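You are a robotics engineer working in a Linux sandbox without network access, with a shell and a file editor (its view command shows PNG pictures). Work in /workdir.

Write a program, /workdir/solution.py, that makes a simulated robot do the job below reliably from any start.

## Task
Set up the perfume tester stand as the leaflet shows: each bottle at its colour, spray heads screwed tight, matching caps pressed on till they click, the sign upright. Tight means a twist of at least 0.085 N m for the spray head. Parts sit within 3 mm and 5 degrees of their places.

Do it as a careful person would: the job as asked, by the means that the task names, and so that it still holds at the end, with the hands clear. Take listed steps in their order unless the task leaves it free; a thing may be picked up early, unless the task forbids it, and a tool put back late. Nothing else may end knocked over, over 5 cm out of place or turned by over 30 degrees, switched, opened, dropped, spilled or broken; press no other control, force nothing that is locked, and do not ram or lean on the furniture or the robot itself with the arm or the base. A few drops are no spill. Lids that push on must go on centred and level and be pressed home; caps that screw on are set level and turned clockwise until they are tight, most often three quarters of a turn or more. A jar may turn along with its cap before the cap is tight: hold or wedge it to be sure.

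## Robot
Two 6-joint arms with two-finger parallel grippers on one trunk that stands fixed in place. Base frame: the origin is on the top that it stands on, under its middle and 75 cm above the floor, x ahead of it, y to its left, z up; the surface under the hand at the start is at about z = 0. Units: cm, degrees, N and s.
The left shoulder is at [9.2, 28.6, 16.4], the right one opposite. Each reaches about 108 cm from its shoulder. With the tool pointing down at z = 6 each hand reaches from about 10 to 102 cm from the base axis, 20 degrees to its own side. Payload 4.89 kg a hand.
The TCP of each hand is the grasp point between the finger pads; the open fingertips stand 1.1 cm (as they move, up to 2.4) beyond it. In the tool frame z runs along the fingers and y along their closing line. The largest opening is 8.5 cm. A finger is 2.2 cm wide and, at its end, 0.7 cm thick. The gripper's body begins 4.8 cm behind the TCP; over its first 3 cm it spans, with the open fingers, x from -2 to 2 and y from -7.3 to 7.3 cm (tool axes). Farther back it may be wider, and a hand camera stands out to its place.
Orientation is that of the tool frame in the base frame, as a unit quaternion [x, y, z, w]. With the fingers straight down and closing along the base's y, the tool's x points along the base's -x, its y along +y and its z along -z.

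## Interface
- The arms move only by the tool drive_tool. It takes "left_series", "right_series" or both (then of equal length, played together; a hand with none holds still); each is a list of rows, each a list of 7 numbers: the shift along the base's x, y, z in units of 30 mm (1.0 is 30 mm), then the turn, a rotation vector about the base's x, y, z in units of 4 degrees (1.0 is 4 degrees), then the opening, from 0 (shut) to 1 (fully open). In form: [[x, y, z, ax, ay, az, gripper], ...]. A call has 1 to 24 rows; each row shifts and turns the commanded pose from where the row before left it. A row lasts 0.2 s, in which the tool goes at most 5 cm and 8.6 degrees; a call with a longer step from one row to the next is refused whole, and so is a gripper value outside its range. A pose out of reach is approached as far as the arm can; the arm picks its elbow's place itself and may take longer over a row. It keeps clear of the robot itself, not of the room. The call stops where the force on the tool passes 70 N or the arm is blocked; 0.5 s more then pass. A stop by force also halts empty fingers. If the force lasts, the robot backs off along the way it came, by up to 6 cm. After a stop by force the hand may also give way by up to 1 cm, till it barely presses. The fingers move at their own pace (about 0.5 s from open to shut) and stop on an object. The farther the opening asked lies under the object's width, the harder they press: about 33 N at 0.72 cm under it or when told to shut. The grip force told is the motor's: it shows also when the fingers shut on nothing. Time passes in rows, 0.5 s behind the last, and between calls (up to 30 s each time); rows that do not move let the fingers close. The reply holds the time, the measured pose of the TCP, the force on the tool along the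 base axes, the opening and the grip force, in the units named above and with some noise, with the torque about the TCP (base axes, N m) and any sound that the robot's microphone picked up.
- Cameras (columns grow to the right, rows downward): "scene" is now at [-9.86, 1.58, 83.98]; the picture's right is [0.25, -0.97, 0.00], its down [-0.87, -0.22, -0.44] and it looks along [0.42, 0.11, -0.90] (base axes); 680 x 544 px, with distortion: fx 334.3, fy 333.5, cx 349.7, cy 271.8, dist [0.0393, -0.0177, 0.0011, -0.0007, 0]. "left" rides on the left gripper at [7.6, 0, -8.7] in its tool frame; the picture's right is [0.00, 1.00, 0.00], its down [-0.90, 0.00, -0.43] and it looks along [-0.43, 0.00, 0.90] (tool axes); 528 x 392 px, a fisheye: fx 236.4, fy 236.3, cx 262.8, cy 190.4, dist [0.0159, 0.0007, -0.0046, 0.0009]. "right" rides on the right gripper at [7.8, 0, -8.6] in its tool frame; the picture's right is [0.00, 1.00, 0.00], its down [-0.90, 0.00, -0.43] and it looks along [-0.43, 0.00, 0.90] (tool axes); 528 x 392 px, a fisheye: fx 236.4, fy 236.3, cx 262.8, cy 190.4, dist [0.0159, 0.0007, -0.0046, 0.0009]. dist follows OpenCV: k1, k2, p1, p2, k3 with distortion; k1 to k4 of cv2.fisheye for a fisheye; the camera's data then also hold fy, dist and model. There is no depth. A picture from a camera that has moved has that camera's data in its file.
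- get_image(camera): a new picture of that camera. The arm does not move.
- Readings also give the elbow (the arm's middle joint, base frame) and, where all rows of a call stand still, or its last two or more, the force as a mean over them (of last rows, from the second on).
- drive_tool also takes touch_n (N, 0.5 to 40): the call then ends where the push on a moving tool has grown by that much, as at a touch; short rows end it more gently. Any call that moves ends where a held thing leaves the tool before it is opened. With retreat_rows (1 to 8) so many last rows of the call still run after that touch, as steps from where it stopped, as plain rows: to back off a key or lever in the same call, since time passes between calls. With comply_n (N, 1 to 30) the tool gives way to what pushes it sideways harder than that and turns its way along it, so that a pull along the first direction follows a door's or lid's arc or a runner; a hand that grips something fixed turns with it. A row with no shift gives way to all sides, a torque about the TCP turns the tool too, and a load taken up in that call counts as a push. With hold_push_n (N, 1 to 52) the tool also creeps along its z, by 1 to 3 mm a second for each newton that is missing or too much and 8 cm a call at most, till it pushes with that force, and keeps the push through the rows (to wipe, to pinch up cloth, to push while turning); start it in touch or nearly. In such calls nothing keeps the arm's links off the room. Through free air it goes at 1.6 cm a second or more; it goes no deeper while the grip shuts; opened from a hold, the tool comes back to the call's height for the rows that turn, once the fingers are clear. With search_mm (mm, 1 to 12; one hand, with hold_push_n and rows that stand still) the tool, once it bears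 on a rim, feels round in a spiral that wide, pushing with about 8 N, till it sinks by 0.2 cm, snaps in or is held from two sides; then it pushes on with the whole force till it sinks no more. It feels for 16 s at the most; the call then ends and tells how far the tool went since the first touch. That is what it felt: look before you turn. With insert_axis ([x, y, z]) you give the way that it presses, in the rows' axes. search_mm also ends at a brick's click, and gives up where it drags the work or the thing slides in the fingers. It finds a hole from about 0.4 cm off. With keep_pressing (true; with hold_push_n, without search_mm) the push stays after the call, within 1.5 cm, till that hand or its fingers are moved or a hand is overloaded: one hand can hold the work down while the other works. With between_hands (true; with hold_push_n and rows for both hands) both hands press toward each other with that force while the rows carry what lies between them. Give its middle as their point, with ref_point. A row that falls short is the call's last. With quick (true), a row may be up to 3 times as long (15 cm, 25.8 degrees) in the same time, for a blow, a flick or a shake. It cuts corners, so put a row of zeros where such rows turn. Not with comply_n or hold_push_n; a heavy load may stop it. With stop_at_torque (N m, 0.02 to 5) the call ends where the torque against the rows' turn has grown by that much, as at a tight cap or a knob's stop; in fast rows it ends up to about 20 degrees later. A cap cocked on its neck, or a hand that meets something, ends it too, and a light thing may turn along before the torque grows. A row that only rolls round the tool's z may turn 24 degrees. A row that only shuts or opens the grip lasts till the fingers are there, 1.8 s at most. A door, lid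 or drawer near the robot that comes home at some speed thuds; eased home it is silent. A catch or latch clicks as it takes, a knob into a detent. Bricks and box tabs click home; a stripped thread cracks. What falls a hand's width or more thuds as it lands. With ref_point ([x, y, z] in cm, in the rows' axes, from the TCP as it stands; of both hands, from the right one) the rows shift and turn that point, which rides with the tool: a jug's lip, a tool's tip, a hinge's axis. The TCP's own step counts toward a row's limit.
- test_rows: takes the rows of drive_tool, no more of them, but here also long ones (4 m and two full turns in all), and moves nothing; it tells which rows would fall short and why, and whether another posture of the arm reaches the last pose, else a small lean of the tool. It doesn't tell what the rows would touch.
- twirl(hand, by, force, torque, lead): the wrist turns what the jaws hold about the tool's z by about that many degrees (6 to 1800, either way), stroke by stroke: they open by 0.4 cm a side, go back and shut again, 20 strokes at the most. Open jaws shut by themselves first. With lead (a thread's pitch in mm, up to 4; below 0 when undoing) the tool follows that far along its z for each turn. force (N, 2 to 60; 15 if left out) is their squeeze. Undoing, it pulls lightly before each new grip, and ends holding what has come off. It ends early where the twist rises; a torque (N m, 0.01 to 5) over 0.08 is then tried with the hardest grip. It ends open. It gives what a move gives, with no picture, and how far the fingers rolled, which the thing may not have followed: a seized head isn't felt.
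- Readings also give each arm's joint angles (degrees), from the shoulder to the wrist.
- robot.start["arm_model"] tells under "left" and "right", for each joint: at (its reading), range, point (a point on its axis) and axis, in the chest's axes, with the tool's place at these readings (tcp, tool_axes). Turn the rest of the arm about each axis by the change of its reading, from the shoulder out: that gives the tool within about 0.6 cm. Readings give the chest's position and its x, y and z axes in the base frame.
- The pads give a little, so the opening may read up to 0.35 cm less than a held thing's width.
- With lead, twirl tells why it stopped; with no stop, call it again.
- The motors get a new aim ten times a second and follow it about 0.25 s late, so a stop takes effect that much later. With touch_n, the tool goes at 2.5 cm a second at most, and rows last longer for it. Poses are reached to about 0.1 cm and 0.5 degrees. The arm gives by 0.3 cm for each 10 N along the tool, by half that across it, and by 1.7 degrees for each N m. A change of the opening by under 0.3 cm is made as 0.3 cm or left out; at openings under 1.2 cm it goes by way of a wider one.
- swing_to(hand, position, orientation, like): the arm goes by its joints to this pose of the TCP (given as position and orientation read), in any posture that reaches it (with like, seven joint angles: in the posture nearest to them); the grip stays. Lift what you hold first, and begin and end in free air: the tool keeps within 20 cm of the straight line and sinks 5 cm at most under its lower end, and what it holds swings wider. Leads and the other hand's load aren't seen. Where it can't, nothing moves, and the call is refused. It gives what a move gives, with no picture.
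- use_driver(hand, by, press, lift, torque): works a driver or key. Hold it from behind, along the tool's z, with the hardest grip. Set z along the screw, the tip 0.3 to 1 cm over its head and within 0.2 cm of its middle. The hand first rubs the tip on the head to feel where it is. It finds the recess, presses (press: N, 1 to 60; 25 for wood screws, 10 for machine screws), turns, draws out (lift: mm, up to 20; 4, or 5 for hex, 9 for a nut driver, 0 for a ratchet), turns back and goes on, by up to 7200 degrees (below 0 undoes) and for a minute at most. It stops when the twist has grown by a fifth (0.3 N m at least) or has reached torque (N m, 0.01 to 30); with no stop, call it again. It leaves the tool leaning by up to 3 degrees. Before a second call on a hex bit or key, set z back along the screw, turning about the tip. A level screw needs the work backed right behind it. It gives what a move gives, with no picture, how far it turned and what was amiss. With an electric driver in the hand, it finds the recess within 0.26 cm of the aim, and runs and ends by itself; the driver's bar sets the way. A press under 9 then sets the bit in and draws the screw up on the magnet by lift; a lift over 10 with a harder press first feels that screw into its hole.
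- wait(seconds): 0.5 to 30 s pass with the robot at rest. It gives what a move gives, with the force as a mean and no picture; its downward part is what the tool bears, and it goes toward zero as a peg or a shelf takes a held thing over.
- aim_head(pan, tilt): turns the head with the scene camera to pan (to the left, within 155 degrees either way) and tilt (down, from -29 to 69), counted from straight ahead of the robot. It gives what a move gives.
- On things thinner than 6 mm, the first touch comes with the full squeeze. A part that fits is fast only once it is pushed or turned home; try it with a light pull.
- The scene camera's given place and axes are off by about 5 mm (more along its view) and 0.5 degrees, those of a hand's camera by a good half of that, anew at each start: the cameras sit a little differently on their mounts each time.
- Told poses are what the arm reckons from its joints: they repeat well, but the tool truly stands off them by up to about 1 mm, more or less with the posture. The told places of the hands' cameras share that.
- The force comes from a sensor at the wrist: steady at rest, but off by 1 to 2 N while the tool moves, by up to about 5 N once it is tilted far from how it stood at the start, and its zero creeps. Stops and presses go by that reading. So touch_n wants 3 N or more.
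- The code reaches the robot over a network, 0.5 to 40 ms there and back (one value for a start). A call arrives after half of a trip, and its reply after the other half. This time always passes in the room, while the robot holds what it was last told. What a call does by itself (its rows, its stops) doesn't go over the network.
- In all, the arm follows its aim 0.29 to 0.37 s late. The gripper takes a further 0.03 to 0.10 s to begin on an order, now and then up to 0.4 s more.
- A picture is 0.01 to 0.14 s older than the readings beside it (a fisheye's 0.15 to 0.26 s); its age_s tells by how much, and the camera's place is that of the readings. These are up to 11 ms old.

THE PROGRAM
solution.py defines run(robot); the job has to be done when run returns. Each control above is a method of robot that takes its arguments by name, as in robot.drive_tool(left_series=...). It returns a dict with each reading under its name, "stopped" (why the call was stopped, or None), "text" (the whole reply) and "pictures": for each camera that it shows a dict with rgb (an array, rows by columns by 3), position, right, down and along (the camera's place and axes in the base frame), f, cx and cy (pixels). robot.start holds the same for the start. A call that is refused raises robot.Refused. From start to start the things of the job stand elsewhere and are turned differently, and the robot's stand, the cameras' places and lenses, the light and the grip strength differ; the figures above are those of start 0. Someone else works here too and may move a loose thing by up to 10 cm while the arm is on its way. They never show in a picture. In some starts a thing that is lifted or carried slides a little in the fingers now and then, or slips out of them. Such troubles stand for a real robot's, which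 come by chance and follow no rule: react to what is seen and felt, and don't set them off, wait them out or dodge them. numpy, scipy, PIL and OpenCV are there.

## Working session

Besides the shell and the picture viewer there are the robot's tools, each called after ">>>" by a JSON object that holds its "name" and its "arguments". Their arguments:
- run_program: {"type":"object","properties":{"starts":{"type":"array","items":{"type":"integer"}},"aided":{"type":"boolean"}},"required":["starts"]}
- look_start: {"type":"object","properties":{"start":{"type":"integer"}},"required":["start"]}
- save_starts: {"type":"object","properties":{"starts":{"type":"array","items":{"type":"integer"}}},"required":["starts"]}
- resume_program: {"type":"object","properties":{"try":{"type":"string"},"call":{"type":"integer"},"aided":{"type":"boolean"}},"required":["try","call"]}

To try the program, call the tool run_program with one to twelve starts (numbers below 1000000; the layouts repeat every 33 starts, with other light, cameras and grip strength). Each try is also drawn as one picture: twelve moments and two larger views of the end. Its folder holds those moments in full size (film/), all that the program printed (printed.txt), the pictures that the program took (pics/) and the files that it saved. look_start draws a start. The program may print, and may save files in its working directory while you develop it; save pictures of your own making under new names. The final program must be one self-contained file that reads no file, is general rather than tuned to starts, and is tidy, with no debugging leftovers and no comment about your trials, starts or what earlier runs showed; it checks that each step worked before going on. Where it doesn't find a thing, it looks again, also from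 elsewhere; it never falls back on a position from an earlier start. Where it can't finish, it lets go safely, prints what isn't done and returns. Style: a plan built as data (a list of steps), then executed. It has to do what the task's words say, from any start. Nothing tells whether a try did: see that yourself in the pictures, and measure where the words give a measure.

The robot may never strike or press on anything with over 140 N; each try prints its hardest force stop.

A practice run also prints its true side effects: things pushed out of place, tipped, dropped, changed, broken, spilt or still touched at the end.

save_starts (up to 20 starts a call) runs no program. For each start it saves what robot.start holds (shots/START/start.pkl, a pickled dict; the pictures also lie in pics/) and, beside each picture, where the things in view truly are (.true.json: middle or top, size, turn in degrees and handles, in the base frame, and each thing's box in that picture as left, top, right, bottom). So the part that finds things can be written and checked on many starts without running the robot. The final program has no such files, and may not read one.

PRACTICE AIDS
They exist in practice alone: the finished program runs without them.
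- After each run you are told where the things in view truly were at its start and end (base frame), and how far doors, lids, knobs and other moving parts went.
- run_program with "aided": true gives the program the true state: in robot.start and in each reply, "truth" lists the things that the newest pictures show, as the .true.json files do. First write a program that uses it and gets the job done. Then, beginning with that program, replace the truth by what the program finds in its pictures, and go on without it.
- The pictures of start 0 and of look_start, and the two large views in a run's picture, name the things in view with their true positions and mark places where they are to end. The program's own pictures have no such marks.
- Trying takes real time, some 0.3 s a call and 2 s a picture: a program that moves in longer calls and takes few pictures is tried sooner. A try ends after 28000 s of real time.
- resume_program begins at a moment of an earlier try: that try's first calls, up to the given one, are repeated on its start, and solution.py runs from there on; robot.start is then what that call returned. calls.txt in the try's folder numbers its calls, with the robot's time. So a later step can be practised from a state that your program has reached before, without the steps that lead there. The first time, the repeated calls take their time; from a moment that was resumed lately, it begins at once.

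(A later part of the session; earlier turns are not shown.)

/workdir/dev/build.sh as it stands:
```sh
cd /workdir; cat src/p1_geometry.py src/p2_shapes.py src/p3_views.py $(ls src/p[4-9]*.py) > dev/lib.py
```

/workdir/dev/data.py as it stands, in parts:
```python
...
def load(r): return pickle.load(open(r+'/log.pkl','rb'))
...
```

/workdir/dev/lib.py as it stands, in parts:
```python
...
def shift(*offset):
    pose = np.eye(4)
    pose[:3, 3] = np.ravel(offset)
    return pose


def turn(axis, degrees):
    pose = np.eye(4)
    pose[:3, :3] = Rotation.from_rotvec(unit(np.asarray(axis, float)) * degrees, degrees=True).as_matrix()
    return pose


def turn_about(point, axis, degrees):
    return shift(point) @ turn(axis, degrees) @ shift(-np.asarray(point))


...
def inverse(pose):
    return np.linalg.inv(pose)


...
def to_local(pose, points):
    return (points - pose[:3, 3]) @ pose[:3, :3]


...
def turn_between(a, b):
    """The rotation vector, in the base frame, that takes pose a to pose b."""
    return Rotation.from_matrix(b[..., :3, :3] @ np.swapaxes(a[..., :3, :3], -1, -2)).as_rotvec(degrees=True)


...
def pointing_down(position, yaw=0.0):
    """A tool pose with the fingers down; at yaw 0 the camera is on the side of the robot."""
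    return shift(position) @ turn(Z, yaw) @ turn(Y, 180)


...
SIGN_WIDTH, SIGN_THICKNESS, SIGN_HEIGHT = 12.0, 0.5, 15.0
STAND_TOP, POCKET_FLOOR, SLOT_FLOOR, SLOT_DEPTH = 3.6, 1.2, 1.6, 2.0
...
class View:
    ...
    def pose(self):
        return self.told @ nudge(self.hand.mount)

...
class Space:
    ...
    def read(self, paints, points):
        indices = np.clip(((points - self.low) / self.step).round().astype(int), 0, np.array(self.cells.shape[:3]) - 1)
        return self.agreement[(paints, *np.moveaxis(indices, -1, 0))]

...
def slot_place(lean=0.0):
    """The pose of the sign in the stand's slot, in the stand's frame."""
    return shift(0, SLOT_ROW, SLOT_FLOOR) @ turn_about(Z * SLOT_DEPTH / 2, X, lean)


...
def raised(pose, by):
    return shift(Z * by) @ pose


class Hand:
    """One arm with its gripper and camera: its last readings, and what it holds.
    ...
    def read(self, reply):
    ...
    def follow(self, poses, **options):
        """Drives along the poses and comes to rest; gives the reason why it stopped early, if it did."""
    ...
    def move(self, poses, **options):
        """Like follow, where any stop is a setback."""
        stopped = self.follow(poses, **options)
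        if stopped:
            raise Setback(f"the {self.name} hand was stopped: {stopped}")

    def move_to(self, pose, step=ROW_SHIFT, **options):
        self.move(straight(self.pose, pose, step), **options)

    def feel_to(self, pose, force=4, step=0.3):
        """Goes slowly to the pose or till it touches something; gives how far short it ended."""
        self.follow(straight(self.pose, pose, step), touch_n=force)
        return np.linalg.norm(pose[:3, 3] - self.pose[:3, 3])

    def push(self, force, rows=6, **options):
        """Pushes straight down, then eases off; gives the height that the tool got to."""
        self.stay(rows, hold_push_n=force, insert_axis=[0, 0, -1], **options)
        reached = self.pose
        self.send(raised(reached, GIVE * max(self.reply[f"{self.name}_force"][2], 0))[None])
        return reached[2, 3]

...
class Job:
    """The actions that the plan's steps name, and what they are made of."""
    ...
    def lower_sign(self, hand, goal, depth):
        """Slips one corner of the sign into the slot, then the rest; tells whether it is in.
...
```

View /workdir/view/a.png

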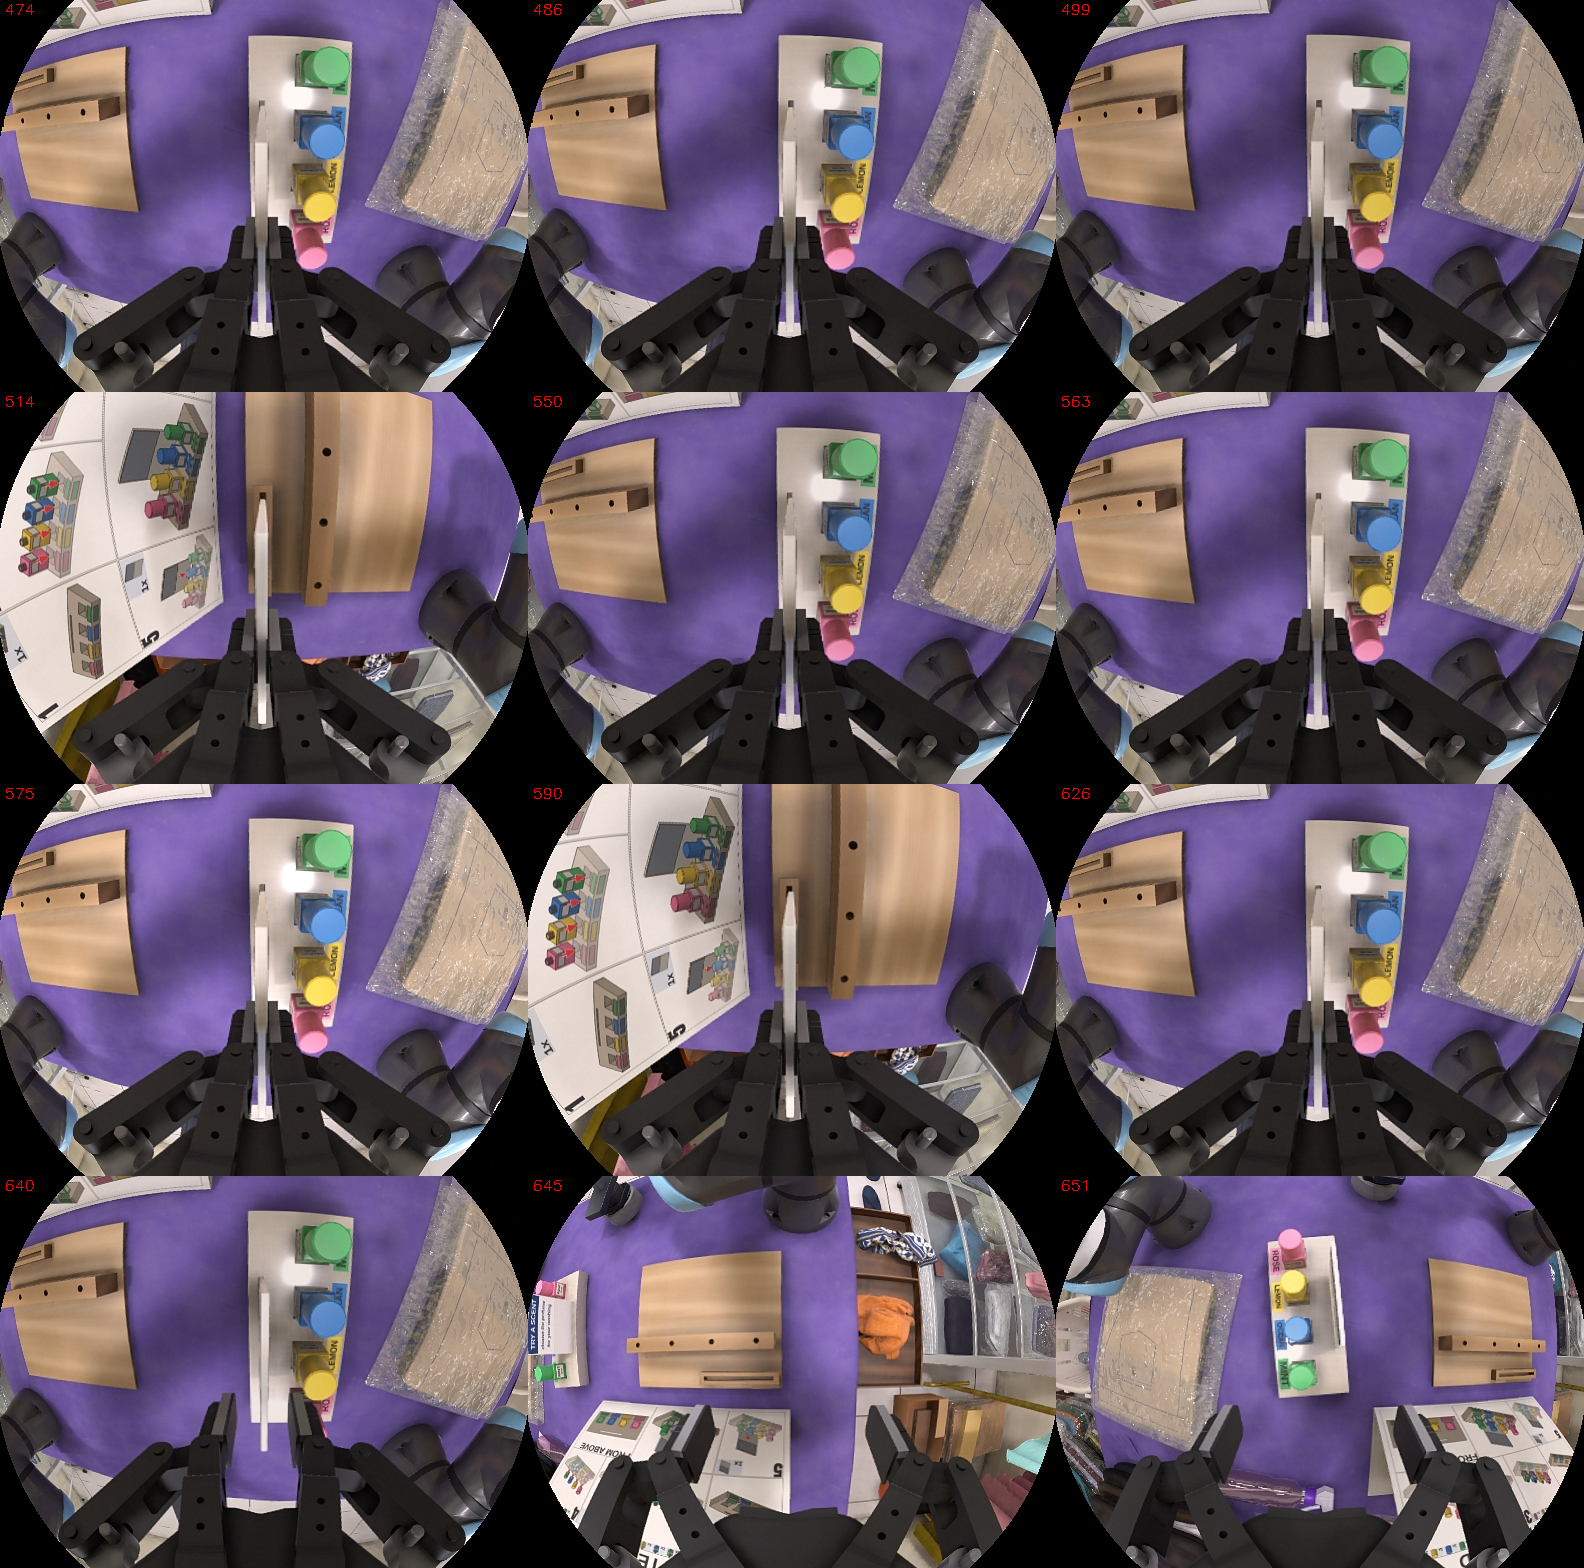

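```bash
cd /workdir && cat dev/mk.sh; ls dev; cat dev/hooks.py 2>/dev/null | head -120; sed -n 395,450p runs/040_start4037/calls.txt | tr '\n' ';'
```

```text
cd /workdir; sh dev/build.sh; cat dev/lib.py dev/hooks.py $1 > solution.py; python -c "import solution"
all_parts.sh
base0.py
base1.py
base2.py
build.sh
cam0.py
capstat.py
check040.py
data.py
ed.py
exp6.py
exp7.py
exp8.py
final_v1.py
final_v2.py
final_v3.py
final_v4.py
grip_024.pkl
grip_025.pkl
head_views.pkl
heads_in_grip.pkl
hooks.py
layouts.py
lib.py
m1.py
m2.py
m3.py
meas.py
mk.sh
mont.py
offline.py
par.pkl
par2.pkl
par3.pkl
pitch0.pkl
pitch1.pkl
plan_a.txt
plan_b.txt
replay.py
rv.py
selfdata.py
selffit.py
selffit2.py
selffit3.py
short.py
show.py
signstat.py
summ.py
survey2.py
survey_prog.py
t_1001.py
t_187.py
t_2013.py
t_2014.py
t_2014b.py
t_2019.py
t_3004.py
t_corr.py
t_crop.py
t_err.py
t_find.py
t_fix.py
t_grip.py
t_grip2.py
t_heads.py
t_last.py
t_level.py
t_parts.py
t_pitch.py
t_plan.py
t_self.py
t_sign.py
t_stand.py
t_tilt.py
table0.pkl
table4.pkl
table5.pkl
table9.pkl
tmp.py
verify.py

# ======== dev hooks (not part of the final program)
import pickle as _pk, time as _tm
_LOG=[]
def _fmt(t): return '%s(%.2f,%.2f,%.2f|%.0f)'%(t,*t.centre,tilt(t.pose))
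def dump_scene(scene,name='scene.pkl',start=None):
    _pk.dump(dict(things=[(t.kind,t.colour,t.pose) for t in scene.things],bare=scene.table.bare,room=scene.table.room,mounts={k:h.mount for k,h in scene.hands.items()},
        poses={k:h.pose for k,h in scene.hands.items()},start={k:v for k,v in start.items() if k!='pictures'},eyes={k:start['pictures'][k]['position'] for k in scene.hands}),open(name,'wb'))
_look=Hand.look
def _logged_look(self,close=True):
    r=self.robot.get_image(camera=self.name); pic=r['pictures'][self.name]
    _LOG.append((getattr(self,'tag',''),self.name,self.pose.copy(),self.width,pic,r.get('truth'),self.mount.copy(),
        [(t.kind,t.colour,t.pose.copy()) for t in _SCENE[0].things] if _SCENE else [],None if self.load is None else (self.load.kind,self.load.colour,self.load.pose.copy())))
    v=View(pic,self,close); v.number=len(_LOG)-1; v.truth=r.get('truth'); return v
Hand.look=_logged_look
_SCENE=[]
_init=Scene.__init__
def _scene_init(self,robot): _init(self,robot); _SCENE[:]=[self]
Scene.__init__=_scene_init
def save_log(robot): _pk.dump(({k:v for k,v in robot.start.items() if k!='pictures'},_LOG),open('log.pkl','wb'))
_call=Hand.call
_SKIP=('left_','right_','time','chest','head pan','left joints','right joints')
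def _logged_call(self,control,**kw):
    try: return _call(self,control,**kw)
    finally:
        r=self.reply; ex=[l.replace('the force on the tool changed by as much as','touch').replace('stopped in ','').replace(' hand)',')').replace('tool went since the first touch','went')[:60] for l in r['text'].split('\n') if not l.startswith(_SKIP) and l.strip() and not l.startswith(('stops so far','hardest press'))]+([r['heard']] if 'heard' in r else [])
        if ex or 'hold_push_n' in kw: print('   .',r['time'],control if control!='drive_tool' else {k:v for k,v in kw.items() if 'series' not in k and k!='insert_axis'},'z%.2f'%self.pose[2,3],'F',r[self.name+'_force'],*ex)
Hand.call=_logged_call
_confirm=Scene.confirm
def _logged_confirm(self,view,thing,*a,**k):
    P=thing.pose; c=thing.centre
    try: _confirm(self,view,thing,*a,**k)
    finally: print('   v%d'%view.number,thing,'d',(thing.centre-c).round(2),'%.1f'%np.linalg.norm(turn_between(P,thing.pose)),'s%.2f'%support([view],thing,self.besides(thing)),_terr(view,thing))
def _terr(view,thing):
    T=[np.array(t['centre']) for t in view.truth or [] if ('head' in t['name'] and thing.kind=='head') or (thing.kind in('stand','sign','board') and t['name'].endswith(thing.kind)) or (thing.colour and t['name'].startswith(thing.colour) and t['name'].endswith('cap')==(thing.kind=='cap'))]
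    return 'err %s'%(thing.centre-min(T,key=lambda c:np.linalg.norm(c-thing.centre))).round(2) if T else ''
Scene.confirm=_logged_confirm
_cg=Hand.check_grip
def _logged_cg(self,view,others):
    P=self.load.pose; c=self.load.centre
    try: _cg(self,view,others)
    finally: print('   v%d'%view.number,'grip',self.load,'d',((self.load.centre-c)@self.pose[:3,:3]).round(2),(turn_between(P,self.load.pose)@self.pose[:3,:3]).round(1),'s%.2f'%support([view],self.load,others),_terr(view,self.load))
Hand.check_grip=_logged_cg
def _wrap(cls,name,show):
    f=getattr(cls,name)
    def g(self,*a,**k):
        s=show(self,*a)
        if s: print(s)
        return f(self,*a,**k)
    setattr(cls,name,g)
_T0=_tm.time()
def _now(): return 't%.0f/w%.0f'%(max(h.reply['time'] for h in _SCENE[0].hands.values()),_tm.time()-_T0)
for _n in ('seat','tighten','press','straighten','check'): _wrap(Job,_n,lambda s,st:'## %s %s'%(st,_now()))
_wrap(Hand,'take',lambda s,t,g,w:'  take %s %s lean %.0f/%.0f w%.1f o%.1f g%s'%(s.name,_fmt(t),180-tilt(s.pose),180-tilt(g),w,s.opening,g[:3,3].round(1)))
_wrap(Job,'make_room',lambda s,t:'  make room for %s'%_fmt(t))
_wrap(Scene,'squeeze_in',lambda s,t:'  squeeze for %s'%_fmt(t))
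_wrap(Hand,'let_go',lambda s,o:'  let go %s'%_fmt(s.load))
_sv=Scene.survey
def _logged_sv(self,hand):
    _sv(self,hand); print('## surveyed',_now(),'v',len(_LOG),'missing',self.missing(),'sign',len(self.all_of('sign')),'seated',len(self.seated))
    dump_scene(self,'scene%d.pkl'%len(_LOG),hand.robot.start)
Scene.survey=_logged_sv
_rf=rated_fit
def rated_fit(views,guess,others,spread,*a):
    r=_rf(views,guess,others,spread,*a)
    if spread is IN_SLOT: print('   v%d lean %.1f s%.2f'%(views[0].number,tilt(r[1]),r[0]),_terr(views[0],guess))
    return r
_run=run
def run(robot):
    np.set_printoptions(suppress=True,linewidth=200)
    import sys,io
    out=sys.stdout; buf=open('trace.txt','w',buffering=1); sys.stdout=buf
    try: _run(robot)
    except BaseException:
        import traceback; traceback.print_exc(file=buf)
    finally:
        print('END',_now()); sys.stdout=out; buf.close(); save_log(robot)
        print(''.join(l for l in open('trace.txt') if not l.startswith(('  ','##')))[-1200:])
395 1083.2 s drive_tool;396 1084.0 s drive_tool;397 1085.5 s drive_tool;398 1089.9 s drive_tool;399 1091.5 s drive_tool;400 1093.8 s drive_tool;401 1094.8 s drive_tool;402 1096.7 s drive_tool;403 1100.5 s drive_tool;404 1100.6 s get_image;405 1102.9 s drive_tool;406 1102.9 s get_image;407 1105.2 s drive_tool;408 1105.2 s get_image;409 1107.5 s drive_tool;410 1107.5 s get_image;411 1109.5 s drive_tool;412 1109.5 s get_image;413 1112.2 s drive_tool;414 1112.2 s get_image;415 1114.9 s drive_tool;416 1115.0 s get_image;417 1119.8 s drive_tool;418 1119.8 s get_image;419 1121.7 s drive_tool;420 1124.5 s drive_tool;421 1125.6 s drive_tool;422 1127.6 s drive_tool;423 1128.9 s drive_tool;424 1134.2 s drive_tool;425 1139.0 s drive_tool;426 1139.0 s get_image;427 1140.1 s drive_tool;428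 1141.2 s drive_tool;429 1144.7 s drive_tool;430 1146.5 s drive_tool;431 1147.3 s drive_tool;432 1148.8 s drive_tool;433 1153.2 s drive_tool;434 1154.6 s drive_tool;435 1155.8 s drive_tool;436 1156.8 s drive_tool;437 1159.1 s drive_tool;438 1159.1 s get_image;439 1160.2 s drive_tool;440 1161.3 s drive_tool;441 1164.7 s drive_tool;442 1166.6 s drive_tool;443 1167.4 s drive_tool;444 1168.8 s drive_tool;445 1173.3 s drive_tool;446 1174.8 s drive_tool;447 1176.1 s drive_tool;448 1177.1 s drive_tool;449 1179.3 s drive_tool;450 1179.4 s get_image;
```

```bash
cd /workdir && sed -n 905,1000p solution.py; grep -n "SLOT_\|SIGN_" solution.py | head -30
```

```text
            x, y, z, angle, radius, lead, pitch, sideways, roll = np.linspace(*ends, count + 1).T
            if staged:
                sideways, roll = (np.interp(np.linspace(0, 3, count + 1), range(4), stages)
                                  for stages in ((sideways[0], 0, 0, sideways[-1]), roll[[0, 0, -1, -1]]))
            if curved:
                x, y = radius * np.cos(np.radians(angle)), radius * np.sin(np.radians(angle))
            poses, wrists = np.tile(np.eye(4), (count + 1, 1, 1)), np.column_stack([pitch, sideways, roll])
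            poses[:, :3, :3] = (Rotation.from_euler("Z", heading((x, y)) + lead, degrees=True)
                                * Rotation.from_euler("YXZ", wrists, degrees=True)).as_matrix()
            poses[:, :3, 3] = self.base + np.column_stack([x, y, z])
            return poses @ turn(Y, 180)

        probe = poses_along(24)
        return poses_along(int(np.ceil(24 * row_lengths(probe[:-1], probe[1:]).max() + 1e-6)))[1:]


def row_lengths(a, b, step=ROW_SHIFT):
    """How many rows it takes from pose a to pose b."""
    return np.maximum(np.linalg.norm(b[..., :3, 3] - a[..., :3, 3], axis=-1) / step,
                      np.linalg.norm(turn_between(a, b), axis=-1) / ROW_TURN)


def straight(start, goal, step=ROW_SHIFT):
    """Poses, a row apart, on the straight way from start to goal."""
    count = int(np.ceil(row_lengths(start, goal, step) + 1e-6))
    shares = np.arange(1, count + 1)[:, None] / count
    poses = np.tile(start, (count, 1, 1))
    poses[:, :3, :3] = Rotation.from_rotvec(shares * turn_between(start, goal), degrees=True).as_matrix() @ start[:3, :3]
    poses[:, :3, 3] += shares * (goal[:3, 3] - start[:3, 3])
    return poses


# ---------------------------------------------------------------------------------- hands

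ROWS_PER_CALL = 22
GIVE = 0.045  # cm that the arm yields for each newton


def raised(pose, by):
    return shift(Z * by) @ pose


class Hand:
    """One arm with its gripper and camera: its last readings, and what it holds.

    The grip is the tool's pose in the frame of the load.
    """

    def __init__(self, robot, name):
        self.robot, self.name, self.arm = robot, name, Arm(name, robot.start)
        self.mount, self.calibrated, self.touched = np.zeros(6), False, None
        self.opening, self.load, self.grip, self.held_width = FULL_OPENING, None, None, 0.0
        self.read(robot.start)
        self.eye = to_local(self.pose, np.array(robot.start["pictures"][name]["position"]))

    def read(self, reply):
        self.reply, self.width = reply, reply[f"{self.name}_width"]
        self.pose = shift(reply[f"{self.name}_position"])
        self.pose[:3, :3] = Rotation.from_quat(reply[f"{self.name}_orientation"]).as_matrix()
        if self.touched and any(sound in str(reply.get("heard")) for sound in ("click", "snap")):
            self.touched.clicked = True
        if self.load is None:
            return
        load, load.pose = self.load, self.pose @ inverse(self.grip)
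        if self.width < 0.2:
            load.held, self.load = False, None
            raise Setback(f"the {load} slipped out of the fingers")
        if abs(self.width - self.held_width) > 0.3:
            self.held_width = self.width
            raise Setback(f"the {load} shifted in the fingers")

    def call(self, control, **arguments):
        """Runs one of the robot's controls; gives the reason why it stopped early, if it did."""
        try:
            self.read(getattr(self.robot, control)(**arguments))
        except self.robot.Refused as refusal:
            raise Setback(f"the robot refused a move: {refusal}") from refusal
        return self.reply["stopped"]

    def send(self, poses, **options):
        """Drives through the poses, a row each, from where the tool is."""
        before = np.concatenate([self.pose[None], poses[:-1]])
        rows = np.column_stack([(poses - before)[:, :3, 3] / 3, turn_between(before, poses) / 4,
                                np.full(len(poses), self.opening / FULL_OPENING)])
        stopped = self.call("drive_tool", **{f"{self.name}_series": rows.tolist()}, **options)
        if "leant on" in self.reply["text"]:
            self.arm.padding += 1
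            self.call("drive_tool", **{f"{self.name}_series": [[0, 0, 0.2, 0, 0, 0, rows[0, 6]]]})
            raise Setback(f"the {self.name} arm touched something")
        return stopped

    def stay(self, rows=2, **options):
        return self.send(np.repeat(self.pose[None], rows, axis=0), **options)

    def follow(self, poses, **options):
        """Drives along the poses and comes to rest; gives the reason why it stopped early, if it did."""
93:SIGN_WIDTH, SIGN_THICKNESS, SIGN_HEIGHT = 12.0, 0.5, 15.0
94:STAND_TOP, POCKET_FLOOR, SLOT_FLOOR, SLOT_DEPTH = 3.6, 1.2, 1.6, 2.0
95:SLOT_PLAY = 2.3  # degrees that the sign can lean either way
96:POCKET_PITCH, POCKET_ROW, LABEL_ROW, SLOT_ROW = 6.4, -1.2, -4.5, 4.4
226:    shape, half = Shape(), np.array([SIGN_WIDTH, SIGN_THICKNESS, 0]) / 2
227:    shape.box(-half, half + Z * SIGN_HEIGHT, "grey")
239:    shape.patch(np.array([0, SLOT_ROW, STAND_TOP]), X * 6.05, Y * 0.29, "dark")
746:    return shift(0, SLOT_ROW, SLOT_FLOOR) @ turn_about(Z * SLOT_DEPTH / 2, X, lean)
1075:PART_HEIGHT, CLUTTER_HEIGHT, SIGN_SAG = BOARD_TOP + BOTTLE_HEIGHT, 28.0, 1.8
1094:    return np.vstack([points, points[points[:, 2] < 2] - Z * SIGN_SAG]) if kind == "sign" else points
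1400:            tokens = [thing.at(self.the("stand").pose @ slot_place(lean)) for lean in np.linspace(-SLOT_PLAY, SLOT_PLAY, 9)]
1449:        return [Grasp(pointing_down((x, 0, SIGN_HEIGHT - 0.6), yaw), SIGN_THICKNESS, 0, abs(x) / 4)
1731:        seat, corner = goal @ inverse(hand.grip), np.array([SIGN_WIDTH / 2, 0, 0])
1757:                    inside = self.lower_sign(hand, goal, SLOT_DEPTH if fixture.kind == "stand" else HOLDER_TOP - BOARD_TOP)
1804:                hand.feel_to(shift(back * (hand.width - SIGN_THICKNESS) / 2) @ tool, step=0.15)
1906:        sign, stand, leans = scene.seated[place][0], scene.the("stand"), (0, -SLOT_PLAY, SLOT_PLAY)
```

```bash
cd /workdir && cat > dev/t_4037.py <<'E'

def run(robot):
    np.set_printoptions(suppress=True, linewidth=200, precision=2)
    hand = Hand(robot, "left")
    hand.opening = 0
    def truth():
        r = robot.get_image(camera="left")
        T = {t['name']: t for t in r['truth']}
        return T
    T = truth()
    print(T['scent sign']); print(T['tester stand'])
    st = T['tester stand']; S = shift(st['centre'][0], st['centre'][1], 0) @ turn(Z, st['turned'] if 'turned' in st else st.get('turn', 5))
    seat = S @ slot_place()
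    print('tool in seat', (inverse(seat) @ hand.pose))
    yaw = 0 if (inverse(seat) @ hand.pose)[0, 0] < 0 else 180
    x = round((inverse(seat) @ hand.pose)[0, 3] / 2) * 2
    grip = pointing_down((x, 0, SIGN_HEIGHT - 0.6), yaw)
    goal = raised(hand.pose, SLOT_FLOOR + 14.4 - hand.pose[2, 3])
    hand.grip = grip
    call = Hand.call
    def logged(self, control, **kw):
        s = call(self, control, **kw)
        L = inverse(seat) @ self.pose
        sg = truth().get('scent sign')
        print('n%d' % len(kw['left_series']), {k: v for k, v in kw.items() if 'series' not in k and k != 'insert_axis'}, 'p', L[:3, 3], 'rot', turn_between(seat @ grip, self.pose) @ seat[:3, :3],
              'F', np.array(self.reply['left_force']) @ seat[:3, :3], 'T', np.array(self.reply['left_torque']) @ seat[:3, :3], 'sign', to_local(seat, np.array(sg['centre'])) if sg else None, (s or '')[:30])
        return s
    Hand.call = logged
    print(Job.lower_sign(None, hand, goal, SLOT_DEPTH))
E
cat dev/lib.py dev/t_4037.py > solution.py; python -c "import solution"; ls shots | head -3; python - <<'E'
import json,glob
f=sorted(glob.glob('/workdir/shots/*/pics/*.true.json'))[0]
d=json.load(open(f)); print(str(d)[:900])
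E
```

```text
0
1
10
{'time_s': 0.0, 'things': [{'name': 'tester stand', 'centre': [27.5, -17.6, 1.8], 'size': [27.0, 11.6, 3.6], 'yaw': -179.0, 'tilt': 0, 'foot_top_z': [0.0, 3.6], 'box': [-4, -28, 95, 128]}, {'name': 'pink rose tester', 'centre': [28.0, 20.4, 4.6], 'size': [3.6, 3.6, 7.6], 'yaw': -90.0, 'tilt': 0, 'foot_top_z': [0.8, 8.4], 'box': [124, -6, 173, 35]}, {'name': 'yellow lemon tester', 'centre': [28.0, 34.8, 4.6], 'size': [3.6, 3.6, 7.6], 'yaw': -90.0, 'tilt': 0, 'foot_top_z': [0.8, 8.4], 'box': [218, -14, 250, 19]}, {'name': 'blue ocean tester', 'centre': [28.0, 13.2, 4.6], 'size': [3.6, 3.6, 7.6], 'yaw': -90.0, 'tilt': 0, 'foot_top_z': [0.8, 8.4], 'box': [87, 1, 140, 46]}, {'name': 'green mint tester', 'centre': [28.0, 27.6, 4.6], 'size': [3.6, 3.6, 7.6], 'yaw': -90.0, 'tilt': 0, 'foot_top_z': [0.8, 8.4], 'box': [167, -11, 211, 26]}, {'name': 'scent sign', 'centre': [40.5, 31.0, 8.3], 'size'
```

```bash
cd /workdir && sed -i "s/st\['turned'\] if 'turned' in st else st.get('turn', 5)/st['yaw']/" dev/t_4037.py && cat dev/lib.py dev/t_4037.py > solution.py; python -c "import solution"
```

```text
(no output)
```

>>> {"name": "resume_program", "arguments": {"try": "040_start4037", "call": 427, "aided": true}}

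```text
start 4037: the program crashed; ended at 1140 s after 0 calls; force stops 0; side effects: pt sign is still touched; picture: runs/041_start4037/film.png
truly, at the start (base frame, cm): tester stand middle [29.8, -13.9, 1.8], turned 5.0 degrees; pink rose tester middle [28.0, 20.4, 4.6], turned -90.0 degrees; yellow lemon tester middle [28.0, 34.8, 4.6], turned -90.0 degrees; blue ocean tester middle [27.8, 7.7, 3.8], turned -90.0 degrees; green mint tester middle [28.0, 27.6, 4.6], turned -90.0 degrees; scent sign middle [40.5, 31.0, 8.3], turned -90.0 degrees; spray head middle [34.8, 34.8, 5.0], turned -90.0 degrees; pink tester cap middle [21.3, 27.6, 2.7], turned -90.0 degrees; spray head middle [37.5, 28.0, 2.0], turned -175.0 degrees; yellow tester cap middle [21.3, 13.2, 2.7], turned -90.0 degrees; spray head middle [37.6, 20.9, 2.0], turned 158.0 degrees; blue tester cap middle [21.3, 34.8, 2.7], turned -90.0 degrees; spray head middle [37.6, 6.4, 1.1], turned -144.0 degrees; green tester cap middle [21.3, 20.4, 2.7], turned -90.0 degrees; tester stand leaflet middle [55.9, 18.9, 13.3], turned -90.0 degrees; perfume bottle trigger middle [66.2, -13.8, 2.9], turned to -0.0 degrees (shut 0.0, open 16.0)
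truly, at the end (base frame, cm): tester stand middle [29.8, -13.9, 1.8], turned 5.0 degrees; pink rose tester middle [20.3, -15.8, 5.0], turned -176.0 degrees; yellow lemon tester middle [26.7, -15.3, 5.0], turned -84.0 degrees; blue ocean tester middle [33.1, -14.8, 5.0], turned -84.0 degrees; green mint tester middle [39.5, -14.3, 5.0], turned -84.0 degrees; scent sign middle [29.2, -9.6, 14.6], turned 5.0 degrees; spray head middle [20.3, -15.8, 6.6], turned -163.0 degrees; pink tester cap middle [20.3, -15.8, 9.3], turned -160.0 degrees; yellow tester cap middle [26.7, -15.3, 9.3], turned -115.0 degrees; spray head middle [33.1, -14.8, 6.6], turned -155.0 degrees; blue tester cap middle [33.1, -14.8, 9.3], turned 53.0 degrees; spray head middle [26.7, -15.3, 6.6], turned -43.0 degrees; green tester cap middle [39.5, -14.3, 9.3], turned -106.0 degrees; tester parts board middle [30.3, 24.0, 2.9], turned -90.0 degrees; perfume spray bottle middle [62.9, -20.7, 2.9], turned 173.0 degrees; tester stand leaflet middle [55.9, 18.9, 13.3], turned -90.0 degrees
truly, parts that move: perfume bottle trigger turns from 0 (shut) to 16 (open) degrees: -0 at the start, -0 to -0 on the way, -0 at the end
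Traceback (most recent call last):
  File "solution.py", line 1977, in run
    hand = Hand(robot, "left")
  File "solution.py", line 958, in __init__
    self.eye = to_local(self.pose, np.array(robot.start["pictures"][name]["position"]))
                                            ~~~~~~~~~~~~~~~~~~~~~~~^^^^^^
KeyError: 'left'
```

```bash
cd /workdir && sed -i 's/^    hand = Hand(robot, "left")/    import pickle; robot.start.setdefault("arm_model", pickle.load(open("\/workdir\/shots\/0\/start.pkl","rb"))["arm_model"]) if False else None\n    hand = Hand.__new__(Hand); hand.robot, hand.name, hand.touched, hand.load = robot, "left", None, None; hand.read(robot.start)/' dev/t_4037.py && sed -i '/import pickle; robot.start/d' dev/t_4037.py && cat dev/lib.py dev/t_4037.py > solution.py; python -c "import solution"; head -8 dev/t_4037.py
```

```text
def run(robot):
    np.set_printoptions(suppress=True, linewidth=200, precision=2)
    hand = Hand.__new__(Hand); hand.robot, hand.name, hand.touched, hand.load = robot, "left", None, None; hand.read(robot.start)
    hand.opening = 0
    def truth():
        r = robot.get_image(camera="left")
        T = {t['name']: t for t in r['truth']}
```

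>>> {"name": "resume_program", "arguments": {"try": "040_start4037", "call": 427, "aided": true}}

```text
start 4037: the program ran to its end; ended at 1156 s after 17 calls; force stops 0; side effects: pt sign is still touched; picture: runs/042_start4037/film.png
truly, at the start (base frame, cm): tester stand middle [29.8, -13.9, 1.8], turned 5.0 degrees; pink rose tester middle [28.0, 20.4, 4.6], turned -90.0 degrees; yellow lemon tester middle [28.0, 34.8, 4.6], turned -90.0 degrees; blue ocean tester middle [27.8, 7.7, 3.8], turned -90.0 degrees; green mint tester middle [28.0, 27.6, 4.6], turned -90.0 degrees; scent sign middle [40.5, 31.0, 8.3], turned -90.0 degrees; spray head middle [34.8, 34.8, 5.0], turned -90.0 degrees; pink tester cap middle [21.3, 27.6, 2.7], turned -90.0 degrees; spray head middle [37.5, 28.0, 2.0], turned -175.0 degrees; yellow tester cap middle [21.3, 13.2, 2.7], turned -90.0 degrees; spray head middle [37.6, 20.9, 2.0], turned 158.0 degrees; blue tester cap middle [21.3, 34.8, 2.7], turned -90.0 degrees; spray head middle [37.6, 6.4, 1.1], turned -144.0 degrees; green tester cap middle [21.3, 20.4, 2.7], turned -90.0 degrees; tester stand leaflet middle [55.9, 18.9, 13.3], turned -90.0 degrees; perfume bottle trigger middle [66.2, -13.8, 2.9], turned to -0.0 degrees (shut 0.0, open 16.0)
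truly, at the end (base frame, cm): tester stand middle [29.8, -13.9, 1.8], turned 5.0 degrees; pink rose tester middle [20.3, -15.8, 5.0], turned -176.0 degrees; yellow lemon tester middle [26.7, -15.3, 5.0], turned -84.0 degrees; blue ocean tester middle [33.1, -14.8, 5.0], turned -84.0 degrees; green mint tester middle [39.5, -14.3, 5.0], turned -84.0 degrees; scent sign middle [29.6, -9.5, 10.8], turned 5.0 degrees; pink tester cap middle [20.3, -15.8, 9.3], turned -160.0 degrees; yellow tester cap middle [26.7, -15.3, 9.3], turned -115.0 degrees; blue tester cap middle [33.1, -14.8, 9.3], turned 53.0 degrees; green tester cap middle [39.5, -14.3, 9.3], turned -106.0 degrees; tester parts board middle [30.3, 24.0, 2.9], turned -90.0 degrees; perfume spray bottle middle [62.9, -20.7, 2.9], turned 173.0 degrees; tester stand leaflet middle [55.9, 18.9, 13.3], turned -90.0 degrees; bagged beige trousers middle [35.2, -47.3, 2.9], turned -103.0 degrees; folded sarong middle [35.3, -47.4, 0.9], turned -103.0 degrees; open laundry bag middle [36.5, -47.7, 2.1]
truly, parts that move: perfume bottle trigger turns from 0 (shut) to 16 (open) degrees: -0 at the start, -0 to -0 on the way, -0 at the end
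{'name': 'scent sign', 'centre': [29.2, -9.6, 14.6], 'size': [12.0, 0.5, 15.0], 'yaw': 5.0, 'tilt': 0, 'foot_top_z': [7.0, 22.1]}
{'name': 'tester stand', 'centre': [29.8, -13.9, 1.8], 'size': [27.0, 11.6, 3.6], 'yaw': 5.0, 'tilt': 0, 'foot_top_z': [0.0, 3.6]}
tool in seat [[ 1.   -0.    0.   -0.11]
 [-0.   -1.   -0.   -0.06]
 [ 0.    0.   -1.   19.9 ]
 [ 0.    0.    0.    1.  ]]
n2 {} p [-0.12  0.68 19.96] rot [-0.24 -0.22 -0.07] F [-0.12 -0.19 -1.3 ] T [ 0.05 -0.03  0.02] sign [-0.16  0.63 13.1 ] 
n15 {'touch_n': 4} p [-0.1   0.65 16.41] rot [-0.23 -0.1  -0.07] F [-0.22 -0.18  0.8 ] T [ 0.02 -0.    0.03] sign [-0.16  0.63  9.5 ] stopped in row 15 (left hand):
n6 {'hold_push_n': 12} p [-0.09  0.65 16.4 ] rot [-0.36 -0.33  0.04] F [-3.46  1.71 12.8 ] T [-0.02 -0.33  0.03] sign [-0.16  0.63  9.5 ] 
n1 {} p [-0.07  0.69 16.5 ] rot [-0.45  0.13  0.04] F [-0.45  0.64 -0.6 ] T [-0.09 -0.07  0.02] sign [-0.26  0.64  9.6 ] 
n4 {} p [ 0.54 -0.02 16.96] rot [-0.07  3.56  0.04] F [-0.35  0.63 -1.5 ] T [-0.1  -0.06  0.02] sign [-0.01  0.02 10.1 ] 
n19 {'touch_n': 10} p [ 0.98 -0.06 16.25] rot [-0.06  3.9  -0.41] F [-0.78  1.37 -0.9 ] T [ 0.05 -0.04  0.02] sign [ 0.38 -0.02  9.4 ] 
n5 {'touch_n': 8} p [ 0.44 -0.08 16.15] rot [ 0.05  1.14 -0.19] F [-1.   -0.01 -1.1 ] T [ 0.12 -0.12  0.  ] sign [0.08 0.01 9.3 ] stopped in row 5 (left hand): 
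n11 {'touch_n': 8} p [ 0.47 -0.03 16.12] rot [-0.18  1.15 -0.3 ] F [-0.36  1.64 -1.  ] T [ 0.1  -0.08 -0.05] sign [0.18 0.   9.2 ] stopped in row 5 (left hand): 
False
```

```bash
cd /workdir && cat dev/ed.py | head -30; grep -n "def lower_sign" src/*.py; cat > dev/t_4037.py <<'E'

def lower_sign2(hand, goal, depth, reach):
    seat, corner = goal @ inverse(hand.grip), np.array([SIGN_WIDTH / 2, 0, 0])

    def tool(inward, across, sunk, slant):
        return seat @ shift(-inward, across, depth - sunk) @ turn_about(corner, Y, slant) @ hand.grip

    on_rim, start = tool(0, 0.72, 0, 0), reach + 0.2
    hand.move_to(raised(on_rim, hand.pose[2, 3] - on_rim[2, 3]))
    hand.feel_to(raised(on_rim, -0.5))
    hand.grip = raised(hand.grip, hand.push(12) - on_rim[2, 3])
    hand.report('rim')
    hand.move(np.array([tool(0, 0.72, -0.6, 0), tool(start, 0, -0.6, 4), tool(start, 0, -0.2, 4)]))
    sways = zip(np.linspace(-0.1, 0.3, 15), np.resize((0, 0.12, 0.12, 0, -0.12, -0.12), 15))
    corner_in = [tool(start, across, sunk, 4) for sunk, across in sways]
    corner_in += [tool(inward, 0, 0.6, 4) for inward in np.linspace(start, -reach, 5)]
    a = hand.follow(np.array(corner_in), touch_n=10)
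    hand.report('end', a)
    b = hand.follow(np.array([tool(0.05 - reach, 0, 0.6, slant) for slant in (3, 2, 1, 0)]), touch_n=8)
    hand.report('flat', b)
    return hand.feel_to(tool(0, 0, depth + 0.1, 0), force=8, step=0.2) < 0.4


def run(robot):
    np.set_printoptions(suppress=True, linewidth=200, precision=2)
    hand = Hand.__new__(Hand); hand.robot, hand.name, hand.touched, hand.load = robot, "left", None, None; hand.read(robot.start)
    hand.opening = 0
    def truth():
        return {t['name']: t for t in robot.get_image(camera="left")['truth']}
    st = truth()['tester stand']
    seat = shift(st['centre'][0], st['centre'][1], 0) @ turn(Z, st['yaw']) @ slot_place()
    def report(tag, stop=None):
        T = truth(); sg = T['scent sign']
        print('  ', tag, 'x%.2f' % to_local(seat, np.array(sg['centre']))[0], 't', sg['tilt'], 'Fx%.1f' % (np.array(hand.reply['left_force']) @ seat[:3, 0]), 'STOP' if stop else '', end='')
    hand.report = report
    hand.grip = pointing_down((0, 0, SIGN_HEIGHT - 0.6), 180)
    base = raised(hand.pose, SLOT_FLOOR + 14.4 - hand.pose[2, 3]); grip0 = hand.grip
    for reach, off in [(0.3, 0), (0.3, -0.12), (0.3, 0.15), (0.3, 0.35), (0.3, 0.55), (0.5, 0), (0.5, -0.3), (0.5, 0.15), (0.5, 0.45), (0.5, 0.7), (0.4, 0), (0.4, 0.2)]:
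        hand.grip = grip0
        goal = shift(seat[:3, 0] * off) @ base
        hand.move_to(raised(goal, 4))
        print(reach, off, end='')
        ok = lower_sign2(hand, goal, SLOT_DEPTH, reach)
        report('in')
        print('', ok, truth()['tester stand']['centre'])
        hand.move_to(raised(hand.pose, 3.5), 0.5)
E
cat dev/lib.py dev/t_4037.py > solution.py; python -c "import solution"
```

```text
def sub(path, old, new, count=1):
    path='/workdir/'+path; s=open(path).read(); assert old in s, (path, old); open(path,'w').write(s.replace(old,new,count))
def between(path, a, b, new):
    path='/workdir/'+path; s=open(path).read(); i=s.index(a); j=s.index(b,i+1) if b else len(s); open(path,'w').write(s[:i]+new+s[j:])
P1,P2,P3,P4,P5,P6,P7,P8,P9=['src/'+n+'.py' for n in 'p1_geometry p2_shapes p3_views p4_finding p5_arm p6_hand p7_scene p8_planner p9_job'.split()]
src/p9_job.py:157:    def lower_sign(self, hand, goal, depth):
```

>>> {"name": "resume_program", "arguments": {"try": "040_start4037", "call": 427, "aided": true}}

```text
start 4037: the program ran to its end; ended at 1374 s after 181 calls; force stops 0; side effects: pt sign is still touched; picture: runs/043_start4037/film.png
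truly, at the start (base frame, cm): tester stand middle [29.8, -13.9, 1.8], turned 5.0 degrees; pink rose tester middle [28.0, 20.4, 4.6], turned -90.0 degrees; yellow lemon tester middle [28.0, 34.8, 4.6], turned -90.0 degrees; blue ocean tester middle [27.8, 7.7, 3.8], turned -90.0 degrees; green mint tester middle [28.0, 27.6, 4.6], turned -90.0 degrees; scent sign middle [40.5, 31.0, 8.3], turned -90.0 degrees; spray head middle [34.8, 34.8, 5.0], turned -90.0 degrees; pink tester cap middle [21.3, 27.6, 2.7], turned -90.0 degrees; spray head middle [37.5, 28.0, 2.0], turned -175.0 degrees; yellow tester cap middle [21.3, 13.2, 2.7], turned -90.0 degrees; spray head middle [37.6, 20.9, 2.0], turned 158.0 degrees; blue tester cap middle [21.3, 34.8, 2.7], turned -90.0 degrees; spray head middle [37.6, 6.4, 1.1], turned -144.0 degrees; green tester cap middle [21.3, 20.4, 2.7], turned -90.0 degrees; tester stand leaflet middle [55.9, 18.9, 13.3], turned -90.0 degrees; perfume bottle trigger middle [66.2, -13.8, 2.9], turned to -0.0 degrees (shut 0.0, open 16.0)
truly, at the end (base frame, cm): tester stand middle [29.8, -13.9, 1.8], turned 5.0 degrees; pink rose tester middle [20.3, -15.8, 5.0], turned -176.0 degrees; yellow lemon tester middle [26.7, -15.3, 5.0], turned -84.0 degrees; blue ocean tester middle [33.1, -14.8, 5.0], turned -84.0 degrees; green mint tester middle [39.5, -14.3, 5.0], turned -84.0 degrees; scent sign middle [29.4, -9.6, 14.2], turned 5.0 degrees; pink tester cap middle [20.3, -15.8, 9.3], turned -160.0 degrees; yellow tester cap middle [26.7, -15.3, 9.3], turned -115.0 degrees; blue tester cap middle [33.1, -14.8, 9.3], turned 53.0 degrees; green tester cap middle [39.5, -14.3, 9.3], turned -106.0 degrees; tester parts board middle [30.3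, 24.0, 2.9], turned -90.0 degrees; perfume spray bottle middle [62.9, -20.7, 2.9], turned 173.0 degrees; tester stand leaflet middle [55.9, 18.9, 13.3], turned -90.0 degrees; bagged beige trousers middle [35.2, -47.3, 2.9], turned -103.0 degrees; open laundry bag middle [36.5, -47.7, 2.1]; folded sarong middle [35.3, -47.4, 0.9], turned -103.0 degrees
truly, parts that move: perfume bottle trigger turns from 0 (shut) to 16 (open) degrees: -0 at the start, -0 to -0 on the way, -0 at the end
0.3 0   rim x-0.26 t 0 Fx-0.1    end x0.58 t 4 Fx-0.3    flat x-0.01 t 0 Fx0.6    in x-0.02 t 1 Fx2.5  True [29.8, -13.9, 1.8]
0.3 -0.12   rim x-0.36 t 0 Fx-0.9    end x-0.33 t 4 Fx-0.7 STOP   flat x-0.03 t 3 Fx0.3 STOP   in x-0.03 t 3 Fx-1.3  False [29.8, -13.9, 1.8]
0.3 0.15   rim x-0.07 t 0 Fx-0.3    end x0.68 t 5 Fx-2.0    flat x0.18 t 0 Fx-2.0    in x0.08 t 0 Fx0.1  True [29.8, -13.9, 1.8]
0.3 0.35   rim x0.14 t 0 Fx0.1    end x0.78 t 5 Fx-4.2    flat x0.28 t 1 Fx-5.5    in x0.18 t 1 Fx-5.9  True [29.8, -13.9, 1.8]
0.3 0.55   rim x0.15 t 1 Fx0.0    end x0.78 t 6 Fx-3.7    flat x0.38 t 2 Fx-5.5    in x0.28 t 2 Fx-4.5  True [29.8, -13.9, 1.8]
0.5 0   rim x-0.36 t 2 Fx0.2    end x0.59 t 6 Fx-0.3    flat x0.08 t 2 Fx1.1    in x0.08 t 3 Fx0.6  False [29.8, -13.9, 1.8]
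0.5 -0.3   rim x-0.76 t 2 Fx-0.7    end x0.38 t 6 Fx-0.5    flat x-0.22 t 2 Fx-0.2    in x-0.21 t 2 Fx-0.8  False [29.8, -13.9, 1.8]
0.5 0.15   rim x-0.26 t 2 Fx-0.4    end x-0.42 t 6 Fx-0.3 STOP   flat x0.18 t 2 Fx2.4    in x0.08 t 1 Fx5.0  True [29.8, -13.9, 1.8]
0.5 0.45   rim x0.24 t 1 Fx-0.2    end x0.88 t 6 Fx-5.0    flat x0.38 t 2 Fx-5.3    in x0.28 t 2 Fx-2.7  True [29.8, -13.9, 1.8]
0.5 0.7   rim x0.25 t 3 Fx0.2    end x1.08 t 8 Fx-4.7    flat x0.58 t 4 Fx-5.9    in x0.38 t 3 Fx-4.0  True [29.8, -13.9, 1.8]
0.4 0   rim x-0.56 t 3 Fx-0.2    end x0.38 t 7 Fx-0.6    flat x-0.22 t 4 Fx0.0    in x-0.22 t 4 Fx-0.1  False [29.8, -13.9, 1.8]
0.4 0.2   rim x-0.46 t 4 Fx-0.1    end x0.58 t 7 Fx0.3    flat x0.08 t 3 Fx0.2    in x-0.01 t 3 Fx-0.6  False [29.8, -13.9, 1.8]
```

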